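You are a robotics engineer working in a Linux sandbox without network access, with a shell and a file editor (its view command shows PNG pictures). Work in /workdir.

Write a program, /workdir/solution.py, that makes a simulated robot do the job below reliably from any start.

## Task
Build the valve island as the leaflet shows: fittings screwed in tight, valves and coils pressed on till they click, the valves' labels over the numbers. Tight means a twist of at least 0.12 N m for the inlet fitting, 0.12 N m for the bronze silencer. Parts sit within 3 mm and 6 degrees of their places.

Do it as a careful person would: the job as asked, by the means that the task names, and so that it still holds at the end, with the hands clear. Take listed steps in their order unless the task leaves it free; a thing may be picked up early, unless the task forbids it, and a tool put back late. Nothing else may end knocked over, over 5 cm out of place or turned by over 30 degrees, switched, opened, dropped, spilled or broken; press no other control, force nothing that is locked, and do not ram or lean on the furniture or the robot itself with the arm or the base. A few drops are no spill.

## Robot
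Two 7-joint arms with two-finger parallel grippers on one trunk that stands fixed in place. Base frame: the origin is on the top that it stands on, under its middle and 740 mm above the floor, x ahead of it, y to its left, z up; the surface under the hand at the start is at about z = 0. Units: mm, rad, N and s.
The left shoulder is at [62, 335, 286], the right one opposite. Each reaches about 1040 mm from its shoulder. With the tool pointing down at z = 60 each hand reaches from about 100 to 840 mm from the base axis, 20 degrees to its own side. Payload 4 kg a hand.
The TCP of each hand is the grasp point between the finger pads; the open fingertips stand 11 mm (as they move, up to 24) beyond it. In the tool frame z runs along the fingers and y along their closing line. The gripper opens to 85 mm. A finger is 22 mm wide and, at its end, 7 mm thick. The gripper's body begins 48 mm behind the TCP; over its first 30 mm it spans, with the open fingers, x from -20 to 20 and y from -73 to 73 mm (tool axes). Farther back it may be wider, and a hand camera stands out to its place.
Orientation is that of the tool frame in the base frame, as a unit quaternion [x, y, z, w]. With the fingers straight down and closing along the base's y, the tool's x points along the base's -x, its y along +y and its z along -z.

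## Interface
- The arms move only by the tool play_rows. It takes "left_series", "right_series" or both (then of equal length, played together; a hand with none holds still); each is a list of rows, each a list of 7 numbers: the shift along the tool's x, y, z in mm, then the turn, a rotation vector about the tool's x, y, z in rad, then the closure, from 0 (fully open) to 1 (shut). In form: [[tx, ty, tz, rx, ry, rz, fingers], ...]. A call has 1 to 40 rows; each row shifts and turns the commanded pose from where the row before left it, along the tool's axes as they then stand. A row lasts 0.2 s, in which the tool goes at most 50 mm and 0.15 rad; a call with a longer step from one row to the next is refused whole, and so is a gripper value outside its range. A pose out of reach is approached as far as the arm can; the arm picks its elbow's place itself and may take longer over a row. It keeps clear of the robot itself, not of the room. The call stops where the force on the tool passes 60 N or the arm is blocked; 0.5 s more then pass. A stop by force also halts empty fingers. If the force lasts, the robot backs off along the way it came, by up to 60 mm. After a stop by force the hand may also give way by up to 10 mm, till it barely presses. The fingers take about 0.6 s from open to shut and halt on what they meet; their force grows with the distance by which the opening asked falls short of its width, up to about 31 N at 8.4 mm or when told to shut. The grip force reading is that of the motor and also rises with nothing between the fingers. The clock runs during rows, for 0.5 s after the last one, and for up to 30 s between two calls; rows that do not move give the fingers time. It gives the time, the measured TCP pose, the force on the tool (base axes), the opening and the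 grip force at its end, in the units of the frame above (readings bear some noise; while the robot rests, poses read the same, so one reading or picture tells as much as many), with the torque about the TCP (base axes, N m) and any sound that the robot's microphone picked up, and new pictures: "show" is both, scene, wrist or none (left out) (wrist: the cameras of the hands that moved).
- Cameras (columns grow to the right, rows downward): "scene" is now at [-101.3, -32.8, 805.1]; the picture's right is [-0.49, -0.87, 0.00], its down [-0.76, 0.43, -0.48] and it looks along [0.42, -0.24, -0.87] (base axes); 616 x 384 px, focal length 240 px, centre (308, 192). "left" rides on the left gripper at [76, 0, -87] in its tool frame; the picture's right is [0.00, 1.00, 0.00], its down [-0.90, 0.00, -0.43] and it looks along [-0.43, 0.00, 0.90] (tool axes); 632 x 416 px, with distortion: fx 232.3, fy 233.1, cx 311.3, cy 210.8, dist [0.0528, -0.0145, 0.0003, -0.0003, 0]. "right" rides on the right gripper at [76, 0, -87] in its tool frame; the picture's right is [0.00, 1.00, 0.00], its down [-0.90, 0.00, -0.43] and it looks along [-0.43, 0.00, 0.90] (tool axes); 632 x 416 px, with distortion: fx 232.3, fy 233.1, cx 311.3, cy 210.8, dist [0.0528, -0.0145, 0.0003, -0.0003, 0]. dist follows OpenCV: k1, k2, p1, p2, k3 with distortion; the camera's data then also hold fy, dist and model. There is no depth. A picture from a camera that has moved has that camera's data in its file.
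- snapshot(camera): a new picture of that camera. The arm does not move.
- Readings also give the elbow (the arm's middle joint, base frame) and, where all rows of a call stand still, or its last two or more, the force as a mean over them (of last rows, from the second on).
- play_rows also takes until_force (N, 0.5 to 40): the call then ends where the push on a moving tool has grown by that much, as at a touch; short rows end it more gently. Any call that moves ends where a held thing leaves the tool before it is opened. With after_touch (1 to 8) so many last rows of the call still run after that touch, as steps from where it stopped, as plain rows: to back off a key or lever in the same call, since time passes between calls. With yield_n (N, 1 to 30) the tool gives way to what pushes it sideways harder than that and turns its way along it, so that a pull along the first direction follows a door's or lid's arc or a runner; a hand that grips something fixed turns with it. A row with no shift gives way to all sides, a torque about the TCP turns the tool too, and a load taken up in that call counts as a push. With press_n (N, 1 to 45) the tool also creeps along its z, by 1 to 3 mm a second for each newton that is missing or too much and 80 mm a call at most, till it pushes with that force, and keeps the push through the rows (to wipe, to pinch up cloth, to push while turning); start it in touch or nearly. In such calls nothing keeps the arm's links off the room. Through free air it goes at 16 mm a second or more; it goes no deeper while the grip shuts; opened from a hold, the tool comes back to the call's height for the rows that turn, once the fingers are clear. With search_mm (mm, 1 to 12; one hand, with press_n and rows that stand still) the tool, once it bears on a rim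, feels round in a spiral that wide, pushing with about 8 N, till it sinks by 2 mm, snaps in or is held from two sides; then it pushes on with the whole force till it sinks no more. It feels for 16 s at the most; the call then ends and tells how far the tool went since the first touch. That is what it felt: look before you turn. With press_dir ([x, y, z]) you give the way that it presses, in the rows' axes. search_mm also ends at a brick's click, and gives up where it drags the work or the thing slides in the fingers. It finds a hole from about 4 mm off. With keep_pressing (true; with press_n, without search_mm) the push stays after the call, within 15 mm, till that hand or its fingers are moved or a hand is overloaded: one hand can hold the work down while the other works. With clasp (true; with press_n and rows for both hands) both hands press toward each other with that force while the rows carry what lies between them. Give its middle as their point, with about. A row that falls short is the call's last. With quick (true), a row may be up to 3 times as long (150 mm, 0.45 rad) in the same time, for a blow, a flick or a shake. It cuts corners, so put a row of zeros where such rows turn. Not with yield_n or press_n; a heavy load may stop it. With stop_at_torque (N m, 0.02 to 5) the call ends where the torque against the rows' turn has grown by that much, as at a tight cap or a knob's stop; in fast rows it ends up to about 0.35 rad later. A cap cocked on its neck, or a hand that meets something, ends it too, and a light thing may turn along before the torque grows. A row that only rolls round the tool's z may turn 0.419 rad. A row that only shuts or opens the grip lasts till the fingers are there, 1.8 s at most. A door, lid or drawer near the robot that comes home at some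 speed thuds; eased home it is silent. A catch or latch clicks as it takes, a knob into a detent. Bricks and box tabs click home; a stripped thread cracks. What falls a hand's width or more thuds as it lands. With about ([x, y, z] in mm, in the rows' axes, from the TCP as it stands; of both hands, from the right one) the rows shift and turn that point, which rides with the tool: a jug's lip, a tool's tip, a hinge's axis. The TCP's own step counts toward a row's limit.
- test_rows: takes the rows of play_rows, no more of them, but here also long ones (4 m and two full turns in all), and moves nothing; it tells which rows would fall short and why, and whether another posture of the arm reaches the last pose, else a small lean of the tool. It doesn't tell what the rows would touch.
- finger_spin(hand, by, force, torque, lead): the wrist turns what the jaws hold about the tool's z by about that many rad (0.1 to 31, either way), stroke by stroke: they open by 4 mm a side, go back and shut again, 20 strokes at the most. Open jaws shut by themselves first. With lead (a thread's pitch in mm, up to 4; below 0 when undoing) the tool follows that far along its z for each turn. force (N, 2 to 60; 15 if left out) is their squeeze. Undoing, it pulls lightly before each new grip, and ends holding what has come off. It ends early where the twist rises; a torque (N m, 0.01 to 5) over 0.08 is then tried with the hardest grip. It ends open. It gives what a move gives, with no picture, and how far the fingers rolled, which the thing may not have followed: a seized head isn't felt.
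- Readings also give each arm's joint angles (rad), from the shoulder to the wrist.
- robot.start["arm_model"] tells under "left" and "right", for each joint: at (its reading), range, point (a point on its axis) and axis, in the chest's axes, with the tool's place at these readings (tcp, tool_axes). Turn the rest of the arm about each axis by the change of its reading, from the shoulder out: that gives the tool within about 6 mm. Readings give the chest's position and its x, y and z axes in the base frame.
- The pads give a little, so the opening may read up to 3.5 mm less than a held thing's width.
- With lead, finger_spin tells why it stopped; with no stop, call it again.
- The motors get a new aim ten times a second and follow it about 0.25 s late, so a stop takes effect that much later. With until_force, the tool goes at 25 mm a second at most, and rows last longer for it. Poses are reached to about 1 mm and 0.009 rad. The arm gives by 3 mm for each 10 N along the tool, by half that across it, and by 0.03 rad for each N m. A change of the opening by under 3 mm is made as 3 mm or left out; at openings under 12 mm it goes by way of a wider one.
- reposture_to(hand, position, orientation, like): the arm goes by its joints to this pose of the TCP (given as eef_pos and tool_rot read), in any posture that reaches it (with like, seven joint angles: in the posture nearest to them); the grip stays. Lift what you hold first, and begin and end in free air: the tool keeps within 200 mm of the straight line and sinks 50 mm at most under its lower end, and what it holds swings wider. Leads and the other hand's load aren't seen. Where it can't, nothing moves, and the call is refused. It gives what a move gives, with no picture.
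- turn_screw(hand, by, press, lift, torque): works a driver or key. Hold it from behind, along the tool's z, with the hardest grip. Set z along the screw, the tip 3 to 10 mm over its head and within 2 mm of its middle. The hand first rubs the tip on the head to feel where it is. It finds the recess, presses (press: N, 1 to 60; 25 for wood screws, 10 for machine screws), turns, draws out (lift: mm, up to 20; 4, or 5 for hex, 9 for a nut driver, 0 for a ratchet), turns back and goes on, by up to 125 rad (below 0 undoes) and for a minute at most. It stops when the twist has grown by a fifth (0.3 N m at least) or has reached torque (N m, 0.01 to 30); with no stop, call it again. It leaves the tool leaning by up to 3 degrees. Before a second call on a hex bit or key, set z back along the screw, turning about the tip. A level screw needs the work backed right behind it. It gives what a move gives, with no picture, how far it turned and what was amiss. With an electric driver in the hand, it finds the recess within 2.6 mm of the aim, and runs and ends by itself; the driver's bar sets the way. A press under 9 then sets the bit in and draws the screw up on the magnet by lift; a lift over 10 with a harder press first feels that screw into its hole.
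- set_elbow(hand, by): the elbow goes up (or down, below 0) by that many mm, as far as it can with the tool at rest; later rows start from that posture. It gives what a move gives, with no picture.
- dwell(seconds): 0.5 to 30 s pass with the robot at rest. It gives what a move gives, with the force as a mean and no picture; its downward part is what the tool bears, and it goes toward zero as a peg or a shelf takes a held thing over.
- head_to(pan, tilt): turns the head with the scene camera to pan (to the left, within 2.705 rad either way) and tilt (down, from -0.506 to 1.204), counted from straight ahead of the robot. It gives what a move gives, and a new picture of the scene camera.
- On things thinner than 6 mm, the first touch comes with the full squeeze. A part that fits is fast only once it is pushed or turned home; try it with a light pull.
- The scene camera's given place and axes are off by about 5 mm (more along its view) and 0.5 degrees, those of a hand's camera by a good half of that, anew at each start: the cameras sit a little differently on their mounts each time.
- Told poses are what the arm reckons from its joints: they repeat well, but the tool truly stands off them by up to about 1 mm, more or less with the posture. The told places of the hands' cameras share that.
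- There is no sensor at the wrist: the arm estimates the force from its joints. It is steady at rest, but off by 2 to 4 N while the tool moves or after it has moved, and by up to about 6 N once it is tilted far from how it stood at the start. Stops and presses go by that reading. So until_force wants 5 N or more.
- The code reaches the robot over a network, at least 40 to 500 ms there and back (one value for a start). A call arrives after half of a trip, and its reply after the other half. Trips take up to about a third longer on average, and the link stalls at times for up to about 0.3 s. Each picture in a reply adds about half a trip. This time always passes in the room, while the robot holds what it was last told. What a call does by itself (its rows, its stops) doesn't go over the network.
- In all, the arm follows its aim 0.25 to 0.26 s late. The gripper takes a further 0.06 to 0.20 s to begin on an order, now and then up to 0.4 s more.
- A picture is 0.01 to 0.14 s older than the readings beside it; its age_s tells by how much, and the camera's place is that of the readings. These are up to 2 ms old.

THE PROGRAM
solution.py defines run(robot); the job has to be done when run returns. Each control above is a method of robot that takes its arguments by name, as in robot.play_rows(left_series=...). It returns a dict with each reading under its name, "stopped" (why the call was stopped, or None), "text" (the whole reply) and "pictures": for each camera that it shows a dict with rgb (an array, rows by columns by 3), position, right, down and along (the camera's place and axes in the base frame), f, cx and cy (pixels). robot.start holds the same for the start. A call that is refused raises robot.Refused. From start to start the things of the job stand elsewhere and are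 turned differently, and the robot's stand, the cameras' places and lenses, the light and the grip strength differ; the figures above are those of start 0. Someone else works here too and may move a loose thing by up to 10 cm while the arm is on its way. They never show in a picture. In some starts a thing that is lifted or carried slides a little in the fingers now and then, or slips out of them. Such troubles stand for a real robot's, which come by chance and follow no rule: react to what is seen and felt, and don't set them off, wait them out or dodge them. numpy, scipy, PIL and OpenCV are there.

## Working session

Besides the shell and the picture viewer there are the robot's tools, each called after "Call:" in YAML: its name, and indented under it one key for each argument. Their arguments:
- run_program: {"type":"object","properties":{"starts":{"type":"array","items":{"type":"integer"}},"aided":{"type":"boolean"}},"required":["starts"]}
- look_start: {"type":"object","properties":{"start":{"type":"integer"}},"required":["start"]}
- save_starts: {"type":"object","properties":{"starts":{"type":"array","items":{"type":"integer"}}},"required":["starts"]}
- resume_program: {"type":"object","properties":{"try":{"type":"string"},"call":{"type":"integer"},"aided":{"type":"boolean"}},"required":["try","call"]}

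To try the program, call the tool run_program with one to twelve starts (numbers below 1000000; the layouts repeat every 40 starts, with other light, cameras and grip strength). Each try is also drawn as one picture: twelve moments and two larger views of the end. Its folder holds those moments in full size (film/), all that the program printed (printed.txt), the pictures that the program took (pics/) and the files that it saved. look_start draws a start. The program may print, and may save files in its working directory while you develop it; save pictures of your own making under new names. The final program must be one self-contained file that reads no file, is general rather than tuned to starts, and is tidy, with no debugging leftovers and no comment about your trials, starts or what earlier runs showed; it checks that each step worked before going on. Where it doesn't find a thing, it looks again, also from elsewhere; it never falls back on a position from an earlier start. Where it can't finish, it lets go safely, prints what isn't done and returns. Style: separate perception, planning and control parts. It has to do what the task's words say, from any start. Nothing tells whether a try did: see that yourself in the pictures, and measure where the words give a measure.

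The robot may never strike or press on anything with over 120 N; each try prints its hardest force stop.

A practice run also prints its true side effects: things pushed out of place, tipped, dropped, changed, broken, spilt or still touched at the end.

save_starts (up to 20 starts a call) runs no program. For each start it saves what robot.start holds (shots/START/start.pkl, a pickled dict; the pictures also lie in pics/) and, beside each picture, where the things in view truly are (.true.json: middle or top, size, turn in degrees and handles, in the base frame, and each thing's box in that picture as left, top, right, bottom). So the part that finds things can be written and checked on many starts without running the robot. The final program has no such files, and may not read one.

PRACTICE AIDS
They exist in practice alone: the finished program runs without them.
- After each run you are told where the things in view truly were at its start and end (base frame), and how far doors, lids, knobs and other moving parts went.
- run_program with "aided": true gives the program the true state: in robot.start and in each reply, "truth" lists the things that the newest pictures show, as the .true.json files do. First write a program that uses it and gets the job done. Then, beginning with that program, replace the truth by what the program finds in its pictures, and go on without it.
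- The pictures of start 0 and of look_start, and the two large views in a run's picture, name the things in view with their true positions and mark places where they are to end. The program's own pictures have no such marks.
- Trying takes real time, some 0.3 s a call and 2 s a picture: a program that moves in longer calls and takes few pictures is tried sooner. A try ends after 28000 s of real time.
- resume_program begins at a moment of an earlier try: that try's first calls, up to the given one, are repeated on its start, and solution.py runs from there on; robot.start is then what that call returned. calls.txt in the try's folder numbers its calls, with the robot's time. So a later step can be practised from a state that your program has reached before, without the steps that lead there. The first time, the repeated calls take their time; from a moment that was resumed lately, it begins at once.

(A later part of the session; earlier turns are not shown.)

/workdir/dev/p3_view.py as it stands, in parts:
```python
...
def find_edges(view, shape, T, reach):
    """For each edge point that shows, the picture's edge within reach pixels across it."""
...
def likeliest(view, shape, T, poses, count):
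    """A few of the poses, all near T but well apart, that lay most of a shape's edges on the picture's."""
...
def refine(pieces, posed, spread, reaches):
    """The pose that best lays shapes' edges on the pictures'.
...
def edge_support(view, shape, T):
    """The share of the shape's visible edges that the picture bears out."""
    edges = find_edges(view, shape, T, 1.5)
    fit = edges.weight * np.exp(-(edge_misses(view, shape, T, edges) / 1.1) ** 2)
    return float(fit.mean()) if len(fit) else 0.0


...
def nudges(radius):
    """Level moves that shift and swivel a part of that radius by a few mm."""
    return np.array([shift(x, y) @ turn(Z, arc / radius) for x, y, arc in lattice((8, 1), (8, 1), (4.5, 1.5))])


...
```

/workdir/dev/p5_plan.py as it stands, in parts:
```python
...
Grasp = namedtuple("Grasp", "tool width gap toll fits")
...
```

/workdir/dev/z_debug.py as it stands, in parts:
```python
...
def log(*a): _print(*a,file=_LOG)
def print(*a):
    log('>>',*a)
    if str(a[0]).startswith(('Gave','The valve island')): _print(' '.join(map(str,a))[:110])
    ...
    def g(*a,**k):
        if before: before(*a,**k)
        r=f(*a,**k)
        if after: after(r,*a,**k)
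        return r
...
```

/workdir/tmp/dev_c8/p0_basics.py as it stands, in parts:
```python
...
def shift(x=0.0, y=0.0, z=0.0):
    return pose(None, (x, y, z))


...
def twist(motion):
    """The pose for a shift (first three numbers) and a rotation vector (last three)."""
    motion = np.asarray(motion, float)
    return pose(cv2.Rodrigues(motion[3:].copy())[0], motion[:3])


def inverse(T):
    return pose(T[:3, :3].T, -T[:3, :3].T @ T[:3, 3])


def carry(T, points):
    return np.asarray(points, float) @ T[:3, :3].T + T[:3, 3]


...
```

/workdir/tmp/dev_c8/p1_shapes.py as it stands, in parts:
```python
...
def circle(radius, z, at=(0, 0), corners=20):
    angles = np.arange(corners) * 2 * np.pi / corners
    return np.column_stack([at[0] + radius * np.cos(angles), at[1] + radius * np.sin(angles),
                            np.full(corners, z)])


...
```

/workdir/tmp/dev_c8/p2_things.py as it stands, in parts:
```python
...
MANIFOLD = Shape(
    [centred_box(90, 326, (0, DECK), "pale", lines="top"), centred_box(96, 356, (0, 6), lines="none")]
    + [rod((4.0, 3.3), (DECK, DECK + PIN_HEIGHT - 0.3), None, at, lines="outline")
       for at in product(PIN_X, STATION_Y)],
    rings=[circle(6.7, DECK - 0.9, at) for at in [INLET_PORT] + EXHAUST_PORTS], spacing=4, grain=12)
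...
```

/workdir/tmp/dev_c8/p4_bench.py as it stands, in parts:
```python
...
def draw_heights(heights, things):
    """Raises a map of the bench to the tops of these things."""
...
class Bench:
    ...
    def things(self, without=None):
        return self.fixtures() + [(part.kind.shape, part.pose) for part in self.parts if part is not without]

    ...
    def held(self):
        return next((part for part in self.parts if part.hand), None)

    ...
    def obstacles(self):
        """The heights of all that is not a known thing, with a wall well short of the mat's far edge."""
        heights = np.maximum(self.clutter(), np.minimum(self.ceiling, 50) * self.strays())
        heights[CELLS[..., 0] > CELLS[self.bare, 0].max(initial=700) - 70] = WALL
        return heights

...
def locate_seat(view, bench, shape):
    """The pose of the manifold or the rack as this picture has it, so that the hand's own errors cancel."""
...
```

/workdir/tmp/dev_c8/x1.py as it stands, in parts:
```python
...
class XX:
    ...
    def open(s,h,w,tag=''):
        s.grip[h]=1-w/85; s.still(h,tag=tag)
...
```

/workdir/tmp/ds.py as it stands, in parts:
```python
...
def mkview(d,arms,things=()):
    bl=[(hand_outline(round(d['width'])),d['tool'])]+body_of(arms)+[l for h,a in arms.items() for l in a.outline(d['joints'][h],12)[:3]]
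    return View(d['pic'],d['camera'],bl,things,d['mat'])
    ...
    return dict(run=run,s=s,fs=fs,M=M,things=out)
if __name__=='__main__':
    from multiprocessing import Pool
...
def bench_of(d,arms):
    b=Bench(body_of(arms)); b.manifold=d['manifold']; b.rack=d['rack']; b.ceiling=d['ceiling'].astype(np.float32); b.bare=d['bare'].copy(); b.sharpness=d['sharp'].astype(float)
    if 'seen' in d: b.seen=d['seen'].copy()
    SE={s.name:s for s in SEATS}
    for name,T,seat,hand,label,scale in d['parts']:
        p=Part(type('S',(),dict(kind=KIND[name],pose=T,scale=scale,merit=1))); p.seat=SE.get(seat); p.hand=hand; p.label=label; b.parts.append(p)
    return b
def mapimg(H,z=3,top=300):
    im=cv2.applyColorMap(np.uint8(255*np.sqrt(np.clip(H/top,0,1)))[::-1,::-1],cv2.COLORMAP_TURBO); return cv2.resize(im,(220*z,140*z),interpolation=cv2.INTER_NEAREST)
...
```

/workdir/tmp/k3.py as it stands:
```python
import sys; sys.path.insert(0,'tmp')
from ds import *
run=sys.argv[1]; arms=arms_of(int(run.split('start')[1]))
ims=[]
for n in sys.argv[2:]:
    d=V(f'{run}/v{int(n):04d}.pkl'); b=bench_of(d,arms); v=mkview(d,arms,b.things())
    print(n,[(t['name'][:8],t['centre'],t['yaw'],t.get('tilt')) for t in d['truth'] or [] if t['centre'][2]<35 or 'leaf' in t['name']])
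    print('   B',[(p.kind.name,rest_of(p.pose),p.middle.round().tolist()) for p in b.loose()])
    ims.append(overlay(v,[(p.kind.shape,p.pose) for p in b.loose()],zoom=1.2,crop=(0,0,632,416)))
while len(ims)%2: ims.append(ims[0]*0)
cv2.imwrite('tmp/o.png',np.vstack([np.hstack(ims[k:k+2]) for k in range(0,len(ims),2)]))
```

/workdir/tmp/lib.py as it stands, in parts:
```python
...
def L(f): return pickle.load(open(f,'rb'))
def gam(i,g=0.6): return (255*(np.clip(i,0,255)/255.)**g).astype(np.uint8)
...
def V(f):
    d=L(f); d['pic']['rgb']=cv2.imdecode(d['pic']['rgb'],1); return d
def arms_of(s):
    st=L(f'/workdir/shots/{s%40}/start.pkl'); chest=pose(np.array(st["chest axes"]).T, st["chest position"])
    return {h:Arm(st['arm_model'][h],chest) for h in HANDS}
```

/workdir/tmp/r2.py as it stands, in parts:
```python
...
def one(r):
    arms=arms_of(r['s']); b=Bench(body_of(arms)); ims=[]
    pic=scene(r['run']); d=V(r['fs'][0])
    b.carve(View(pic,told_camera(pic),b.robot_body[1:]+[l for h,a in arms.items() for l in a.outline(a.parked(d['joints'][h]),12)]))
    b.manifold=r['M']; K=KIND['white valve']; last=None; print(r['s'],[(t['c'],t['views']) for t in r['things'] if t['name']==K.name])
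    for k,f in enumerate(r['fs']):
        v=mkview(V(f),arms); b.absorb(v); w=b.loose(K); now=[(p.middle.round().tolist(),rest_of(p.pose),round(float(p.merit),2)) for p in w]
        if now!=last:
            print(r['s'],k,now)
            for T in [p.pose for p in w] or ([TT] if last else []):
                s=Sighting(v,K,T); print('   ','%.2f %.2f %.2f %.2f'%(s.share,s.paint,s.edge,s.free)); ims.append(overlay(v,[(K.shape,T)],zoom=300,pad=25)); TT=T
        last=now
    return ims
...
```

```bash
cd /workdir && sed -n 350,372p runs/032_start79/log.txt | cut -c1-250; grep -n "stopped" runs/032_start79/log.txt | grep -v "as much as was asked" | cut -c1-250; export OMP_NUM_THREADS=1; python3 tmp/k3.py runs/032_start79 150 154 171 181 183 300
```

```text
  303 1091 repo l [644.8  48.8 262.2] w 85.1 F [0.8, 0.3, 1.5]
  304 1094 play l [645.1  49.4 171.9] w 85.1 F [1.4, 0.6, 1.7]
  305 view l [587.7 145.4 202.7] cpu 191
    found [] doubted [('coil', [509.0, -184.0])]
  306 1098 play l [644.3  49.7 411.6] w 85.1 F [1.5, -0.1, 0.9]
  307 1102 repo l [169.3  37.7 251.1] w 85.1 F [0.4, 0.2, 1.1]
  308 1104 play l [169.8  37.6 212.2] w 85.1 F [-0.2, 1.6, 1.3]
  309 view l [233.5  76.4 301. ] cpu 192
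  310 1108 repo l [210.  -92.6 211.9] w 85.1 F [0.3, 1.0, 0.1]
  311 view l [273.8 -53.8 300.6] cpu 193
  312 1113 repo l [130.3 134.9 211.8] w 85.1 F [0.3, 1.1, 0.5]
  313 view l [204.5 136.9 300.9] cpu 195
  314 1119 repo l [208.6 235.  172.6] w 85.1 F [0.1, 0.3, -0.8]
  315 view l [306.1 180.2 203.3] cpu 196
  316 1124 repo l [ 85.4 181.  172.1] w 85.1 F [-0.2, 0.4, -0.9]
  317 view l [142.5  84.8 202.7] cpu 197
  318 1130 repo l [327.9 -39.8 198.4] w 85.1 F [0.2, 1.1, -0.2]
  319 view l [ 278.9 -127.1  257. ] cpu 198
    found [] doubted [('coil', [429.0, -33.0]), ('coil', [364.0, 22.0]), ('coil', [509.0, -184.0])]
  320 1135 repo l [360.8 -62.2 197.9] w 85.1 F [0.8, 1.4, 0.9]
  321 view l [ 274.6 -113.6  256. ] cpu 201
    found [] doubted [('coil', [429.0, -33.0]), ('coil', [364.0, 22.0]), ('coil', [509.0, -184.0])]
  322 1141 repo l [ 230.1 -207.6  212.3] w 85.1 F [0.9, 0.6, 1.1]
174:  148 597 play r [ 429.6 -217.3  104.6] w 0.0 F [2.3, 0.7, -2.4] stopped in row 4 (right hand): the held thing left the tool; the commanded pose is now the measured one
175:>> Setback: the right hand fell short: stopped in row 4 (right hand): the held thing left the tool; the commanded pose is now the measured one
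424:  372 1297 repo r [640.3  47.1 225. ] w 84.8 F [1.3, -1.0, 1.6] stopped (right hand): the force on the tool passed its limit at 64 N (the readings are from after the stop); the commanded pose is
442:  390 1353 repo l [ 563.  -361.5  270.7] w 86.0 F [4.1, 2.8, 2.5] stopped (left hand): the force on the tool passed its limit at 64 N (the readings are from after the stop); the commanded pose is 
150 [('red valv', [145.0, 232.0, 10.0], -127.0, 90), ('white va', [229.0, 407.0, 10.0], 14.0, 90), ('blue val', [335.0, 339.0, 10.0], 26.0, 90), ('yellow v', [374.0, 203.0, 10.0], -146.0, 90), ('green va', [461.0, 460.0, 10.0], -12.0, 90), ('orange v', [398.0, 263.0, 10.0], -137.0, 90), ('solenoid', [200.0, -100.0, 11.0], 162.0, 0), ('solenoid', [241.0, -205.0, 11.0], -53.0, 0), ('solenoid', [14.0, -187.0, 11.0], -7.0, 0), ('solenoid', [119.0, 134.0, 11.0], 164.0, 0), ('solenoid', [164.0, 35.0, 11.0], -12.0, 0), ('solenoid', [428.0, -32.0, 11.0], -139.0, 0), ('solenoid', [341.0, 139.0, 11.0], 128.0, 0), ('solenoid', [509.0, -184.0, 11.0], 92.0, 0), ('solenoid', [365.0, 22.0, 11.0], 166.0, 0)]
   B [('coil', 'upright', [200.0, -100.0, 11.0]), ('coil', 'upright', [239.0, -205.0, 11.0]), ('coil', 'upright', [429.0, -33.0, 11.0]), ('coil', 'upright', [162.0, 36.0, 11.0]), ('coil', 'upright', [340.0, 139.0, 11.0]), ('coil', 'upright', [365.0, 23.0, 11.0]), ('yellow valve', 'lying', [373.0, 204.0, 10.0]), ('blue valve', 'lying', [334.0, 338.0, 10.0]), ('orange valve', 'lying', [397.0, 264.0, 10.0]), ('coil', 'upright', [118.0, 134.0, 11.0]), ('red valve', 'lying', [142.0, 233.0, 10.0]), ('coil', 'upright', [508.0, -183.0, 11.0]), ('white valve', 'lying', [228.0, 407.0, 10.0]), ('green valve', 'lying', [460.0, 459.0, 10.0]), ('coil', 'upright', [13.0, -187.0, 11.0])]
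154 [('red valv', [145.0, 232.0, 10.0], -127.0, 90), ('white va', [229.0, 407.0, 10.0], 14.0, 90), ('blue val', [335.0, 339.0, 10.0], 26.0, 90), ('yellow v', [374.0, 203.0, 10.0], -146.0, 90), ('green va', [461.0, 460.0, 10.0], -12.0, 90), ('orange v', [398.0, 263.0, 10.0], -137.0, 90), ('solenoid', [200.0, -100.0, 11.0], 162.0, 0), ('solenoid', [241.0, -205.0, 11.0], -53.0, 0), ('solenoid', [14.0, -187.0, 11.0], -7.0, 0), ('solenoid', [119.0, 134.0, 11.0], 164.0, 0), ('solenoid', [164.0, 35.0, 11.0], -12.0, 0), ('solenoid', [428.0, -32.0, 11.0], -139.0, 0), ('solenoid', [341.0, 139.0, 11.0], 128.0, 0), ('solenoid', [509.0, -184.0, 11.0], 92.0, 0), ('solenoid', [365.0, 22.0, 11.0], 166.0, 0)]
   B [('coil', 'upright', [200.0, -100.0, 11.0]), ('coil', 'upright', [239.0, -205.0, 11.0]), ('coil', 'upright', [429.0, -33.0, 11.0]), ('coil', 'upright', [162.0, 36.0, 11.0]), ('coil', 'upright', [340.0, 139.0, 11.0]), ('coil', 'upright', [365.0, 23.0, 11.0]), ('yellow valve', 'lying', [373.0, 204.0, 10.0]), ('blue valve', 'lying', [334.0, 338.0, 10.0]), ('orange valve', 'lying', [397.0, 264.0, 10.0]), ('coil', 'upright', [118.0, 134.0, 11.0]), ('red valve', 'lying', [142.0, 233.0, 10.0]), ('coil', 'upright', [508.0, -183.0, 11.0]), ('white valve', 'lying', [228.0, 407.0, 10.0]), ('green valve', 'lying', [460.0, 459.0, 10.0]), ('coil', 'upright', [13.0, -187.0, 11.0])]
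171 [('red valv', [145.0, 232.0, 10.0], -127.0, 90), ('white va', [229.0, 407.0, 10.0], 14.0, 90), ('blue val', [335.0, 339.0, 10.0], 26.0, 90), ('yellow v', [374.0, 203.0, 10.0], -146.0, 90), ('green va', [461.0, 460.0, 10.0], -12.0, 90), ('orange v', [398.0, 263.0, 10.0], -137.0, 90), ('solenoid', [200.0, -100.0, 11.0], 162.0, 0), ('solenoid', [241.0, -205.0, 11.0], -53.0, 0), ('solenoid', [14.0, -187.0, 11.0], -7.0, 0), ('solenoid', [119.0, 134.0, 11.0], 164.0, 0), ('solenoid', [164.0, 35.0, 11.0], -12.0, 0), ('solenoid', [428.0, -32.0, 11.0], -139.0, 0), ('solenoid', [341.0, 139.0, 11.0], 128.0, 0), ('solenoid', [509.0, -184.0, 11.0], 92.0, 0), ('solenoid', [365.0, 22.0, 11.0], 166.0, 0)]
   B [('coil', 'upright', [200.0, -100.0, 11.0]), ('coil', 'upright', [239.0, -204.0, 11.0]), ('coil', 'upright', [429.0, -33.0, 11.0]), ('coil', 'upright', [162.0, 36.0, 11.0]), ('coil', 'upright', [340.0, 139.0, 11.0]), ('coil', 'upright', [365.0, 23.0, 11.0]), ('yellow valve', 'lying', [373.0, 204.0, 10.0]), ('blue valve', 'lying', [334.0, 338.0, 10.0]), ('orange valve', 'lying', [397.0, 264.0, 10.0]), ('coil', 'upright', [118.0, 134.0, 11.0]), ('red valve', 'lying', [142.0, 233.0, 10.0]), ('coil', 'upright', [508.0, -183.0, 11.0]), ('white valve', 'lying', [230.0, 405.0, 10.0]), ('green valve', 'lying', [460.0, 459.0, 10.0]), ('coil', 'upright', [13.0, -187.0, 11.0])]
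181 [('red valv', [145.0, 232.0, 10.0], -127.0, 90), ('white va', [229.0, 407.0, 10.0], 14.0, 90), ('blue val', [335.0, 339.0, 10.0], 26.0, 90), ('yellow v', [374.0, 203.0, 10.0], -146.0, 90), ('green va', [461.0, 460.0, 10.0], -12.0, 90), ('orange v', [398.0, 263.0, 10.0], -137.0, 90), ('solenoid', [200.0, -100.0, 11.0], 162.0, 0), ('solenoid', [241.0, -205.0, 11.0], -53.0, 0), ('solenoid', [14.0, -187.0, 11.0], -7.0, 0), ('solenoid', [119.0, 134.0, 11.0], 164.0, 0), ('solenoid', [164.0, 35.0, 11.0], -12.0, 0), ('solenoid', [428.0, -32.0, 11.0], -139.0, 0), ('solenoid', [341.0, 139.0, 11.0], 128.0, 0), ('solenoid', [509.0, -184.0, 11.0], 92.0, 0), ('solenoid', [365.0, 22.0, 11.0], 166.0, 0)]
   B [('coil', 'upright', [199.0, -103.0, 11.0]), ('coil', 'upright', [239.0, -210.0, 11.0]), ('coil', 'upright', [429.0, -33.0, 11.0]), ('coil', 'upright', [162.0, 33.0, 11.0]), ('coil', 'upright', [341.0, 138.0, 11.0]), ('coil', 'upright', [366.0, 20.0, 11.0]), ('yellow valve', 'lying', [373.0, 203.0, 10.0]), ('blue valve', 'lying', [334.0, 338.0, 10.0]), ('orange valve', 'lying', [398.0, 264.0, 10.0]), ('coil', 'upright', [118.0, 134.0, 11.0]), ('red valve', 'lying', [144.0, 232.0, 10.0]), ('coil', 'upright', [510.0, -188.0, 11.0]), ('white valve', 'lying', [228.0, 408.0, 10.0]), ('green valve', 'lying', [460.0, 459.0, 10.0]), ('coil', 'upright', [13.0, -187.0, 11.0])]
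183 [('red valv', [145.0, 232.0, 10.0], -127.0, 90), ('white va', [229.0, 407.0, 10.0], 14.0, 90), ('blue val', [335.0, 339.0, 10.0], 26.0, 90), ('yellow v', [374.0, 203.0, 10.0], -146.0, 90), ('green va', [461.0, 460.0, 10.0], -12.0, 90), ('orange v', [398.0, 263.0, 10.0], -137.0, 90), ('solenoid', [200.0, -100.0, 11.0], 162.0, 0), ('solenoid', [241.0, -205.0, 11.0], -53.0, 0), ('solenoid', [14.0, -187.0, 11.0], -7.0, 0), ('solenoid', [119.0, 134.0, 11.0], 164.0, 0), ('solenoid', [164.0, 35.0, 11.0], -12.0, 0), ('solenoid', [428.0, -32.0, 11.0], -139.0, 0), ('solenoid', [341.0, 139.0, 11.0], 128.0, 0), ('solenoid', [509.0, -184.0, 11.0], 92.0, 0), ('solenoid', [365.0, 22.0, 11.0], 166.0, 0)]
   B [('coil', 'upright', [199.0, -103.0, 11.0]), ('coil', 'upright', [239.0, -210.0, 11.0]), ('coil', 'upright', [429.0, -33.0, 11.0]), ('coil', 'upright', [162.0, 33.0, 11.0]), ('coil', 'upright', [341.0, 138.0, 11.0]), ('coil', 'upright', [366.0, 20.0, 11.0]), ('yellow valve', 'lying', [373.0, 203.0, 10.0]), ('blue valve', 'lying', [334.0, 338.0, 10.0]), ('orange valve', 'lying', [398.0, 264.0, 10.0]), ('coil', 'upright', [118.0, 134.0, 11.0]), ('red valve', 'lying', [144.0, 232.0, 10.0]), ('coil', 'upright', [508.0, -184.0, 11.0]), ('white valve', 'lying', [228.0, 408.0, 10.0]), ('green valve', 'lying', [460.0, 459.0, 10.0]), ('coil', 'upright', [13.0, -187.0, 11.0])]
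300 [('red valv', [145.0, 232.0, 10.0], -127.0, 90), ('white va', [229.0, 407.0, 10.0], 14.0, 90), ('blue val', [335.0, 339.0, 10.0], 26.0, 90), ('yellow v', [374.0, 203.0, 10.0], -146.0, 90), ('green va', [461.0, 460.0, 10.0], -12.0, 90), ('orange v', [398.0, 263.0, 10.0], -137.0, 90), ('solenoid', [200.0, -100.0, 11.0], 162.0, 0), ('solenoid', [241.0, -205.0, 11.0], -53.0, 0), ('solenoid', [14.0, -187.0, 11.0], -7.0, 0), ('solenoid', [119.0, 134.0, 11.0], 164.0, 0), ('solenoid', [164.0, 35.0, 11.0], -12.0, 0), ('solenoid', [388.0, -64.0, 11.0], 139.0, 0), ('solenoid', [341.0, 139.0, 11.0], 128.0, 0), ('solenoid', [481.0, -213.0, 11.0], 3.0, 0), ('solenoid', [346.0, 7.0, 11.0], 150.0, 0)]
   B [('coil', 'upright', [199.0, -100.0, 11.0]), ('coil', 'upright', [240.0, -204.0, 11.0]), ('coil', 'upright', [429.0, -33.0, 11.0]), ('coil', 'upright', [163.0, 34.0, 11.0]), ('coil', 'upright', [341.0, 138.0, 11.0]), ('coil', 'upright', [364.0, 22.0, 11.0]), ('yellow valve', 'lying', [373.0, 203.0, 10.0]), ('blue valve', 'lying', [332.0, 338.0, 10.0]), ('orange valve', 'lying', [398.0, 262.0, 10.0]), ('coil', 'upright', [118.0, 134.0, 11.0]), ('red valve', 'lying', [144.0, 233.0, 10.0]), ('coil', 'upright', [509.0, -184.0, 11.0]), ('white valve', 'lying', [229.0, 407.0, 10.0]), ('green valve', 'lying', [460.0, 459.0, 10.0]), ('coil', 'upright', [13.0, -187.0, 11.0])]
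```

View /workdir/tmp/o.png

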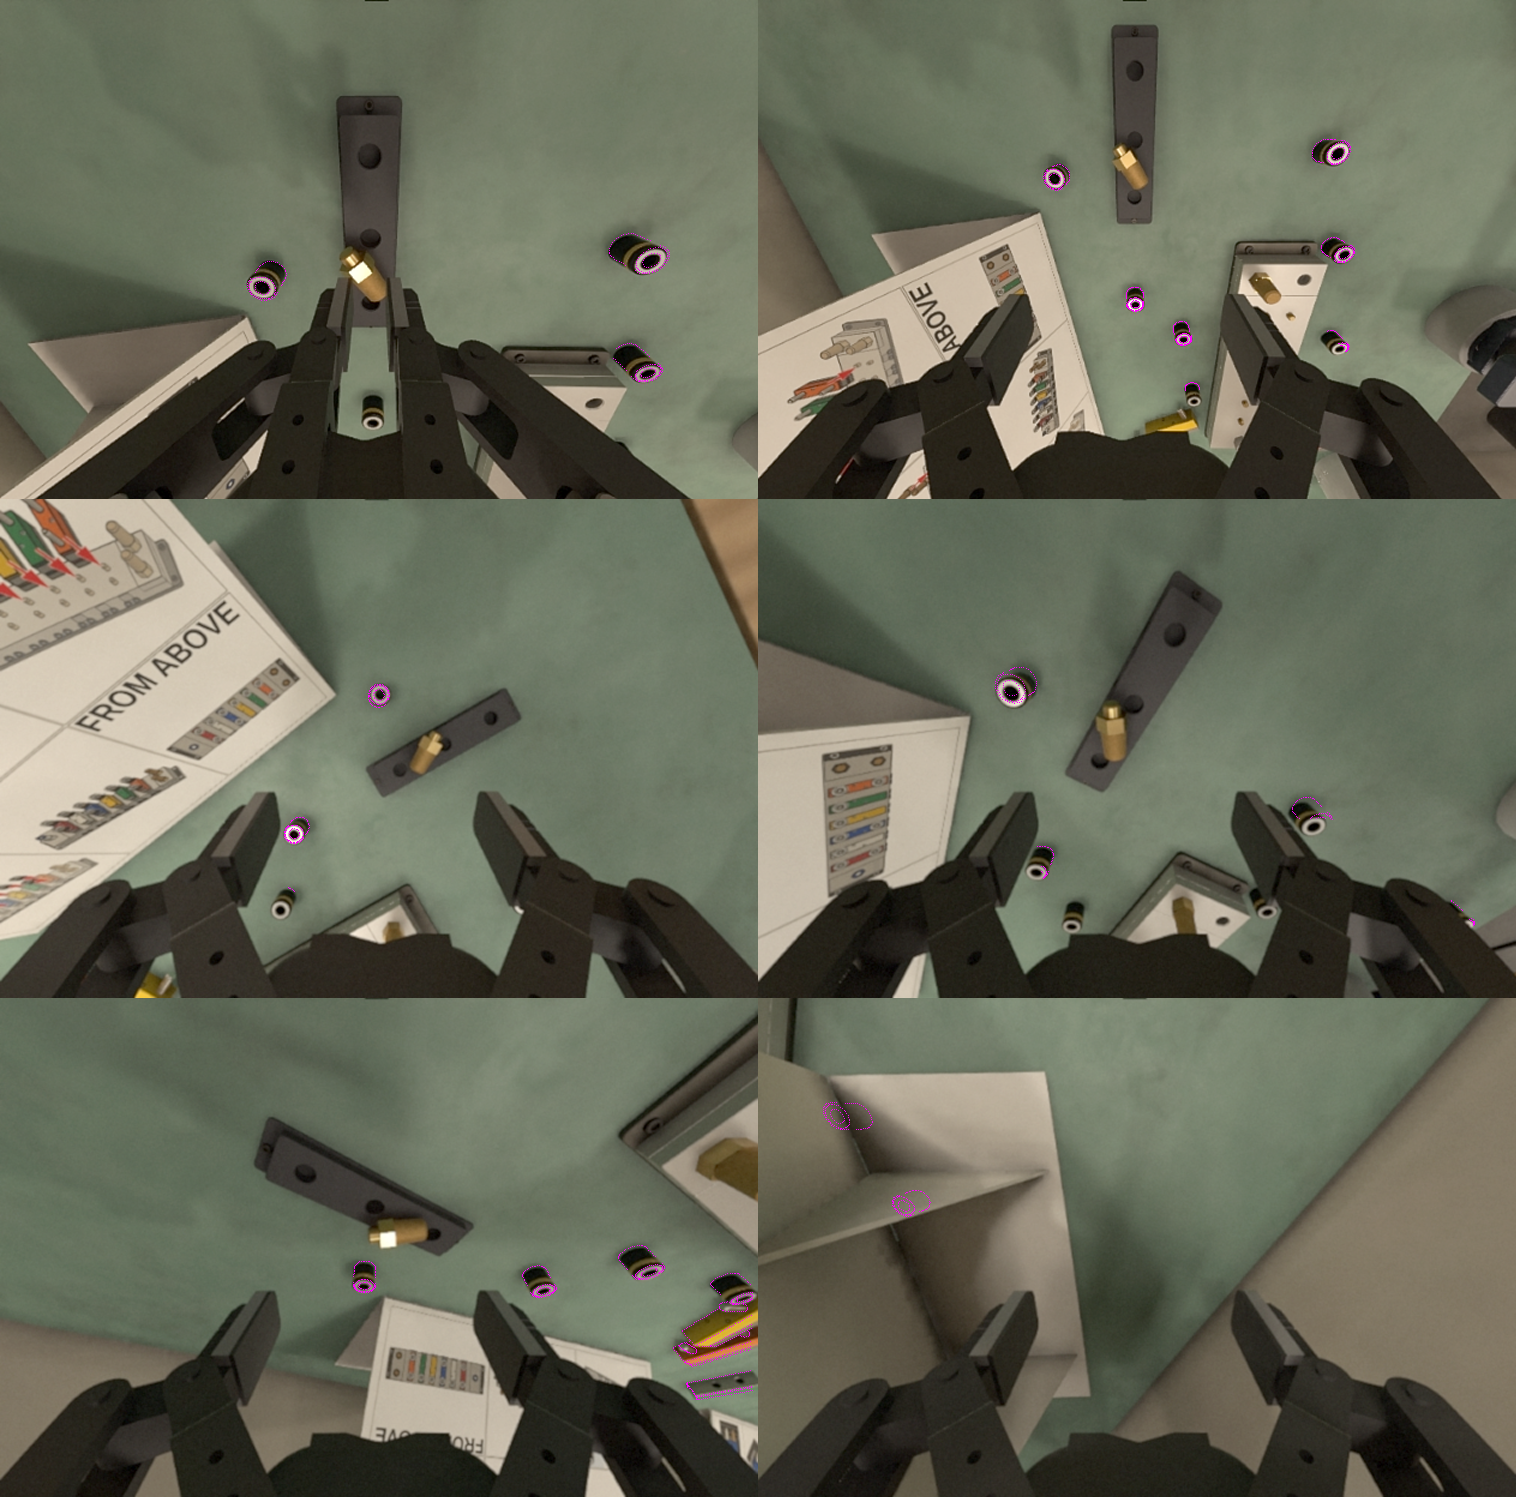

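```bash
cd /workdir && cat > tmp/k5.py <<'EOF'
import sys; sys.path.insert(0,'tmp')
from ds import *
last=None
for f in sorted(glob.glob(sys.argv[1]+'/v*.pkl')):
    d=L(f); t=[t for t in d['truth'] if 'leaf' in t['name']]
    c=[tuple(t['centre'][:2]) for t in d['truth'] if 'solenoid' in t['name'] and t['centre'][0]>340]
    k=(t and (tuple(t[0]['centre']),t[0]['yaw'],t[0].get('tilt')),tuple(c))
    if k!=last: print(f[-8:-4],d['hand'],d['tool'][:3,3],k)
    last=k
EOF
export OMP_NUM_THREADS=1; python3 tmp/k5.py runs/032_start79 | cut -c1-220 | sed -n 1,60p
```

```text
0012 right [269.7  62.9 183.4] ([], ((428.0, -32.0), (341.0, 139.0), (509.0, -184.0), (365.0, 22.0)))
0032 right [132.6 -83.1  90. ] ([], ((341.0, 139.0), (509.0, -184.0), (365.0, 22.0)))
0039 right [ 439.9 -180.   111.3] ([], ((428.0, -32.0), (341.0, 139.0), (509.0, -184.0), (365.0, 22.0)))
0105 right [289.1 -73.  122.8] ([], ((428.0, -32.0), (341.0, 139.0), (365.0, 22.0)))
0120 right [291.  -73.5 122.7] ([], ((428.0, -32.0), (341.0, 139.0), (509.0, -184.0), (365.0, 22.0)))
0125 right [ 395.8 -406.7   74.9] ([], ((341.0, 139.0), (365.0, 22.0)))
0139 right [ 430.1 -146.3   71.9] ([], ((341.0, 139.0), (509.0, -184.0), (365.0, 22.0)))
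0144 right [ 429.3 -216.8  104.4] ([], ((428.0, -32.0), (341.0, 139.0), (509.0, -184.0), (365.0, 22.0)))
0296 left [337.8 139.3 211.5] ([], ((388.0, -64.0), (341.0, 139.0), (481.0, -213.0), (346.0, 7.0)))
0395 left [ 565.6 -130.2  202.2] ([], ((369.0, -83.0), (341.0, 139.0), (461.0, -250.0), (346.0, 7.0)))
0423 left [ 396.4 -102.5  214.2] ([], ((368.0, -83.0), (341.0, 139.0), (461.0, -250.0), (341.0, 19.0)))
0432 left [ 388.8 -181.   335.9] ([], ((368.0, -83.0), (341.0, 139.0), (461.0, -250.0), (342.0, 28.0)))
0434 left [319.9 133.  212.1] ([], ((368.0, -83.0), (341.0, 139.0), (461.0, -250.0), (341.0, 29.0)))
0476 right [ 595.3 -415.5  101.6] ([], ((368.0, -83.0), (341.0, 139.0), (594.0, -415.0), (341.0, 29.0)))
0482 right [ 595.  -415.3  100. ] ([], ((368.0, -83.0), (341.0, 139.0), (595.0, -415.0), (341.0, 29.0)))
```

```bash
cd /workdir && cat > tmp/k6.py <<'EOF'
import sys; sys.path.insert(0,'tmp')
from ds import *
run=sys.argv[1]; arms=arms_of(int(run.split('start')[1])); ims=[]
for n in sys.argv[2:]:
    d=V(f'{run}/v{int(n):04d}.pkl'); b=bench_of(d,arms)
    im=mapimg(draw_heights(b.obstacles(),b.things()+b.robot_body),4)[60:460,150:750].copy()
    t=d['tool'][:3,3]; cv2.circle(im,(int((1100-t[1])*.4)-150,int((1000-t[0])*.4)-60),5,(255,255,255),-1); cv2.putText(im,n,(5,390),0,0.7,(255,255,255),2)
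    ims.append(np.hstack([im,cv2.resize(gam(d['pic']['rgb'][...,::-1],.7),(608,400))]))
cv2.imwrite('tmp/o.png',np.vstack(ims))
EOF
export OMP_NUM_THREADS=1; python3 tmp/k6.py runs/032_start79 183 258 294 296
```

```text
(no output)
```

View /workdir/tmp/o.png

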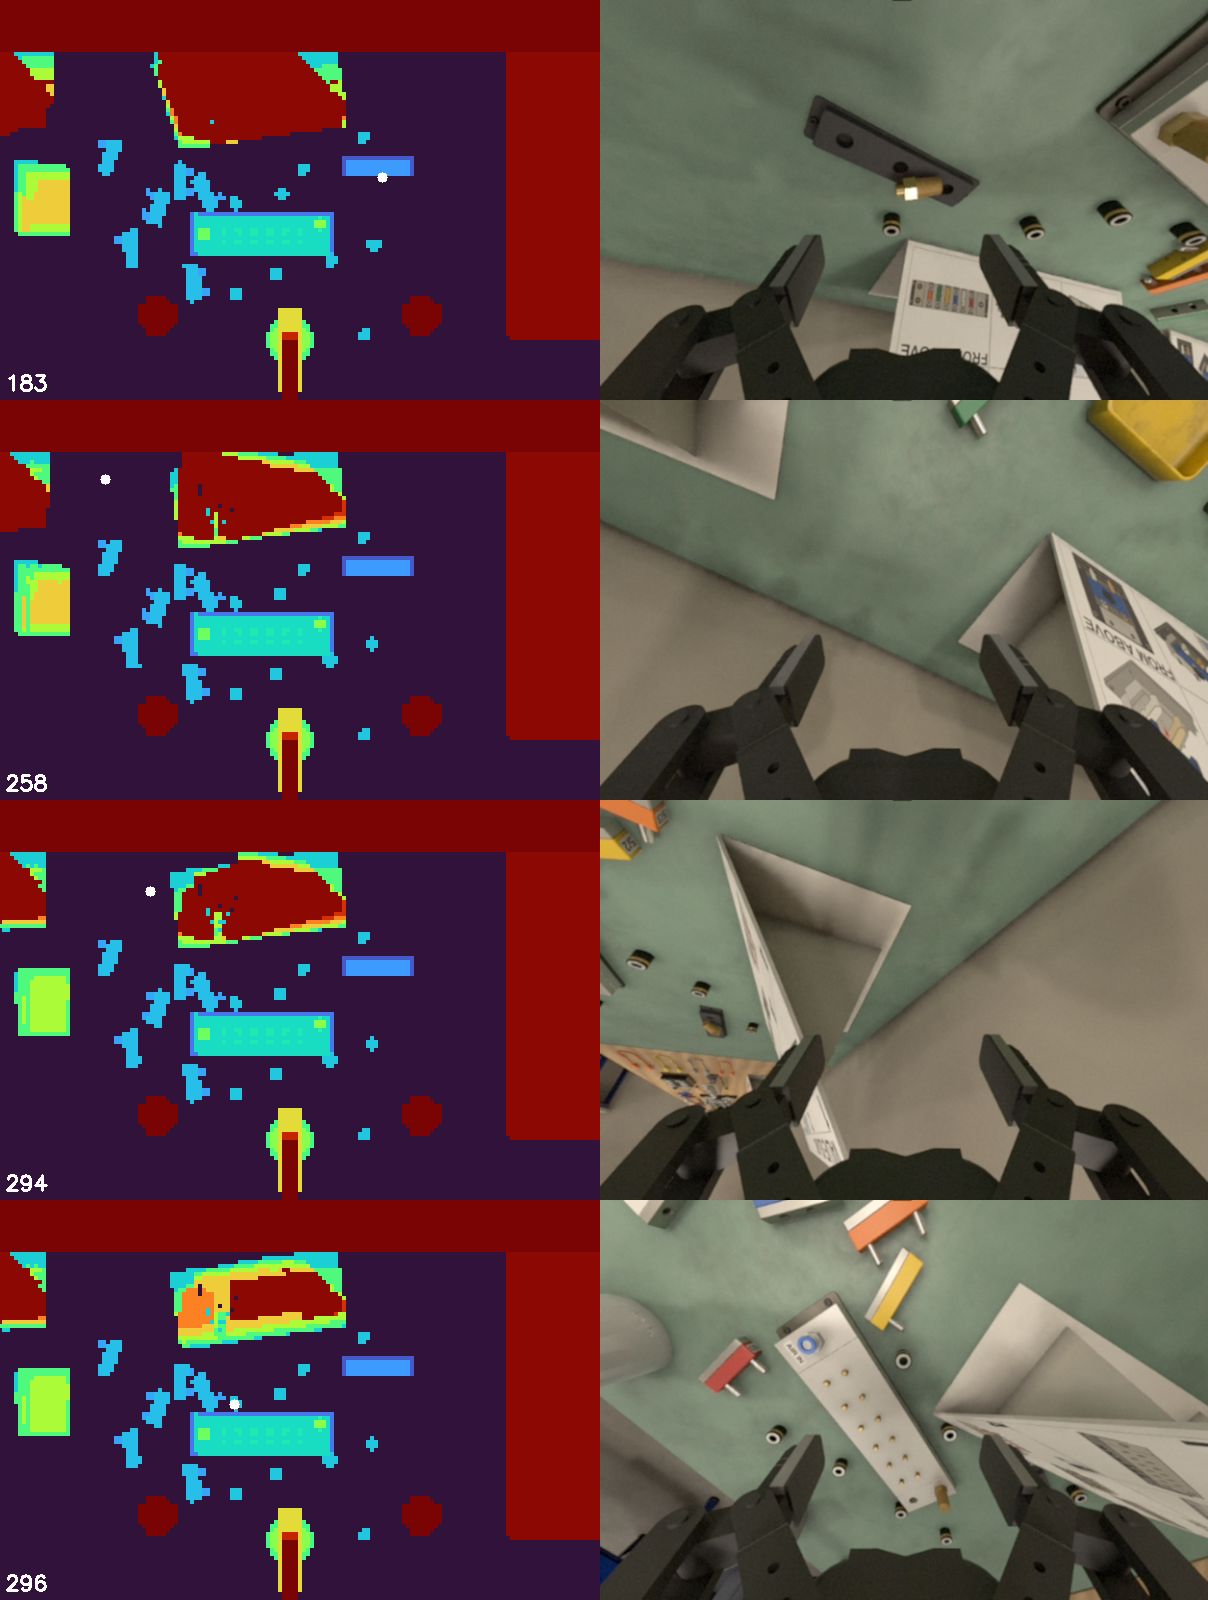

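```bash
cd /workdir && cp -r dev tmp/dev_c9 && cat > tmp/k7.py <<'EOF'
import sys; sys.path.insert(0,'tmp')
from ds import *
from multiprocessing import Pool
def near_poses(view, shape, T, count):
    middle = carry(T, shape.middle)
    return likeliest(view, shape, T, shift(*middle) @ nudges(shape.radius) @ shift(*-middle) @ T, count)
def locate_seat2(view, bench, shape):
    T = bench.manifold if shape is MANIFOLD else bench.rack
    pieces = [(view, shape, np.eye(4))]
    pieces += [(view, part.kind.shape, part.seat.place) for part in bench.parts
               if shape is MANIFOLD and part.seat and part.kind.family == "valve"]
    fits=[refine(pieces, lambda values: start @ twist((*values[:2], 0, 0, 0, values[2])),
                  (1.5, 1.5, 0.005), (2.5, 2, 1.5)) for start in [T]+near_poses(view,shape,T,3)]
    return max(fits,key=lambda fit: sum(edge_support(view,s,fit@p)*len(find_edges(view,s,fit@p,1).index) for _,s,p in pieces))
def one(run):
    cv2.setNumThreads(1)
    arms=arms_of(int(run.split('start')[1])); out=[]
    lines=open(run+'/log.txt').read().split('\n'); n=None
    for l in lines:
        w=l.split()
        if len(w)>2 and w[1]=='view': n=int(w[0])
        if l.startswith('PUT') and not l.endswith('None'):
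            d=V(f'{run}/v{n:04d}.pkl'); b=bench_of(d,arms)
            h=b.held(); g=Grasp(*d['grasp']); h.pose=d['tool']@inverse(g.tool)
            v=mkview(d,arms,b.things()); t=time.time()
            A=locate_seat(v,b,MANIFOLD); t1=time.time(); B=locate_seat2(v,b,MANIFOLD); t2=time.time()
            loc=carry(inverse(b.manifold),h.middle)*(1,1,0)
            out.append((run[5:],n,h.kind.name,carry(A,loc)-carry(b.manifold,loc),carry(B,loc)-carry(b.manifold,loc),edge_support(v,MANIFOLD,A),edge_support(v,MANIFOLD,B),t1-t,t2-t1))
    return out
if __name__=='__main__':
    R=sum(Pool(2).map(one,sorted(glob.glob('runs/028*')+glob.glob('runs/032*'))),[])
    print(len(R),np.mean([r[-2:] for r in R],0))
    for r in R:
        if np.linalg.norm(r[3]-r[4])>0.5: print(*r[:3],r[3][:2],r[4][:2],'%.2f %.2f'%r[5:7])
    print(np.percentile([r[6] for r in R],[0,1,5,25,50]))
EOF
export OMP_NUM_THREADS=1; time python3 tmp/k7.py
```

```text
412 [0.09 0.55]
028_start160 335 silencer [ 1.64 -0.63] [ 1.81 -1.14] 0.76 0.79
028_start160 407 red valve [ 0.33 -0.59] [ 0.41 -1.11] 0.77 0.77
028_start160 512 blue valve [ 1.34 -0.26] [ 2.01 -0.31] 0.67 0.80
028_start69 368 blue valve [ 0.71 -1.15] [ 0.82 -1.85] 0.70 0.77
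028_start69 407 yellow valve [-0.28 -1.09] [-0.36 -1.84] 0.65 0.73
028_start69 653 coil [ 0.14 -0.98] [ 0.05 -1.49] 0.68 0.73
028_start70 52 inlet fitting [-0.56 -1.4 ] [-0.67 -1.95] 0.75 0.78
028_start70 237 red valve [ 0.06 -1.39] [ 0.11 -2.12] 0.73 0.75
028_start70 309 white valve [-0.68 -1.15] [-0.68 -2.49] 0.59 0.76
028_start73 317 white valve [-1.25  0.67] [-2.43  0.83] 0.54 0.72
028_start73 364 blue valve [-0.6   0.56] [-2.2   1.25] 0.48 0.75
028_start73 412 yellow valve [-0.8  1.1] [-1.77  1.27] 0.53 0.79
028_start73 455 green valve [0.37 0.01] [0.59 2.07] 0.60 0.77
028_start73 534 coil [-0.76  0.55] [-3.08  1.08] 0.31 0.73
028_start73 556 coil [0.01 0.92] [-3.26  1.44] 0.45 0.94
028_start73 576 coil [-0.72  1.32] [-2.47  2.05] 0.11 0.70
028_start73 596 coil [-0.62  0.55] [-2.01  2.76] 0.38 0.88
028_start73 615 coil [-0.07  1.13] [-2.34  0.95] 0.51 0.92
028_start73 636 coil [-0.71  1.77] [-1.51  2.34] 0.50 0.85
028_start74 201 silencer [-0.22  0.47] [-0.19  1.08] 0.74 0.73
028_start74 250 silencer [0.44 1.59] [0.45 3.01] 0.61 0.70
028_start74 672 coil [0.15 0.92] [0.19 1.67] 0.86 0.88
028_start74 691 coil [0.02 1.21] [0.1  1.99] 0.82 0.85
028_start75 712 coil [-0.73 -0.58] [-1.26 -0.39] 0.58 0.95
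028_start77 78 inlet fitting [ 0.06 -0.57] [-0.03 -1.58] 0.54 0.54
028_start77 128 silencer [-0.72  1.17] [-1.    1.98] 0.66 0.72
028_start77 179 silencer [0.08 1.88] [-0.03  2.47] 0.70 0.77
028_start77 324 blue valve [-1.53  0.97] [-1.81  1.84] 0.75 0.70
028_start77 363 yellow valve [-1.62  1.21] [-2.05  2.07] 0.63 0.67
028_start77 407 green valve [-0.49  0.26] [-0.2   2.27] 0.61 0.70
028_start77 521 coil [0.47 0.13] [0.69 2.  ] 0.72 0.86
028_start77 561 coil [0.29 1.53] [0.26 2.46] 0.89 0.87
028_start77 637 coil [-0.05  1.47] [-0.07  2.06] 0.87 0.88
028_start77 659 coil [-0.44  0.99] [-0.92  2.26] 0.82 0.73
028_start78 184 silencer [-1.57  2.  ] [-1.59  3.22] 0.52 0.59
028_start78 398 blue valve [-0.36  0.55] [-0.48  1.82] 0.70 0.68
032_start110 326 blue valve [-0.25  0.4 ] [-0.18  1.38] 0.82 0.72
032_start110 563 coil [0.8  0.49] [0.84 1.03] 0.90 0.94
032_start111 538 orange valve [ 0.39 -0.81] [ 0.61 -1.34] 0.60 0.81
032_start111 560 coil [ 0.08 -0.94] [-0.36 -1.89] 0.64 0.75
032_start121 482 green valve [-1.02 -0.72] [-1.71 -0.92] 0.59 0.86
032_start121 669 coil [-0.55 -0.13] [-1.79  0.05] 0.22 0.68
032_start121 689 coil [-0.94 -0.34] [-1.67 -0.18] 0.53 0.83
032_start123 562 coil [ 0.12 -1.2 ] [-0.42 -1.66] 0.64 0.72
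032_start125 65 inlet fitting [1.22 0.23] [-3.21 -1.39] 0.26 0.73
032_start125 177 silencer [-0.39  0.42] [-0.43  1.26] 0.64 0.66
032_start125 246 red valve [-0.45 -0.98] [-3.74 -1.97] 0.34 0.79
032_start125 268 red valve [-0.26 -0.82] [-4.   -1.61] 0.30 0.80
032_start125 347 white valve [-1.32 -1.17] [-3.69 -1.42] 0.42 0.80
032_start125 369 white valve [-1.21 -1.13] [-3.55 -1.33] 0.43 0.80
032_start125 410 white valve [-2.53 -1.08] [-3.1  -1.18] 0.74 0.81
032_start125 451 blue valve [-1.28 -0.89] [-3.37 -1.03] 0.39 0.80
032_start125 473 blue valve [-1.16 -0.81] [-3.34 -1.01] 0.35 0.78
032_start125 515 blue valve [ 0.62 -0.68] [-3.32 -0.97] 0.31 0.80
032_start125 537 blue valve [ 0.74 -0.74] [-3.56 -1.02] 0.35 0.79
032_start126 480 orange valve [ 0.73 -0.29] [ 1.35 -0.71] 0.59 0.82
032_start126 500 coil [ 0.41 -0.17] [ 1.45 -0.12] 0.81 0.56
032_start127 207 silencer [-0.03 -0.35] [-0.04 -1.04] 0.68 0.72
032_start132 126 silencer [-0.67 -1.27] [-0.46 -2.24] 0.62 0.78
032_start132 571 coil [ 0.25 -1.3 ] [-0.17 -1.72] 0.56 0.55
032_start135 228 red valve [-1.39 -1.4 ] [-1.4  -3.17] 0.60 0.69
032_start135 436 green valve [-0.53 -1.04] [-0.83 -1.48] 0.71 0.84
032_start135 479 orange valve [-0.14 -1.29] [-0.99 -1.58] 0.48 0.84
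032_start135 500 coil [-0.78 -0.95] [-0.72 -1.68] 0.83 0.83
032_start135 520 coil [-0.32 -0.58] [-0.58 -1.3 ] 0.83 0.76
032_start135 541 coil [-0.23 -0.95] [ 0.23 -1.26] 0.89 0.68
032_start135 617 coil [-0.74 -0.16] [-1.21 -0.36] 0.82 0.84
[0.54 0.57 0.68 0.78 0.82]
real	2m20.317s
user	4m24.170s
sys	0m5.011s
```

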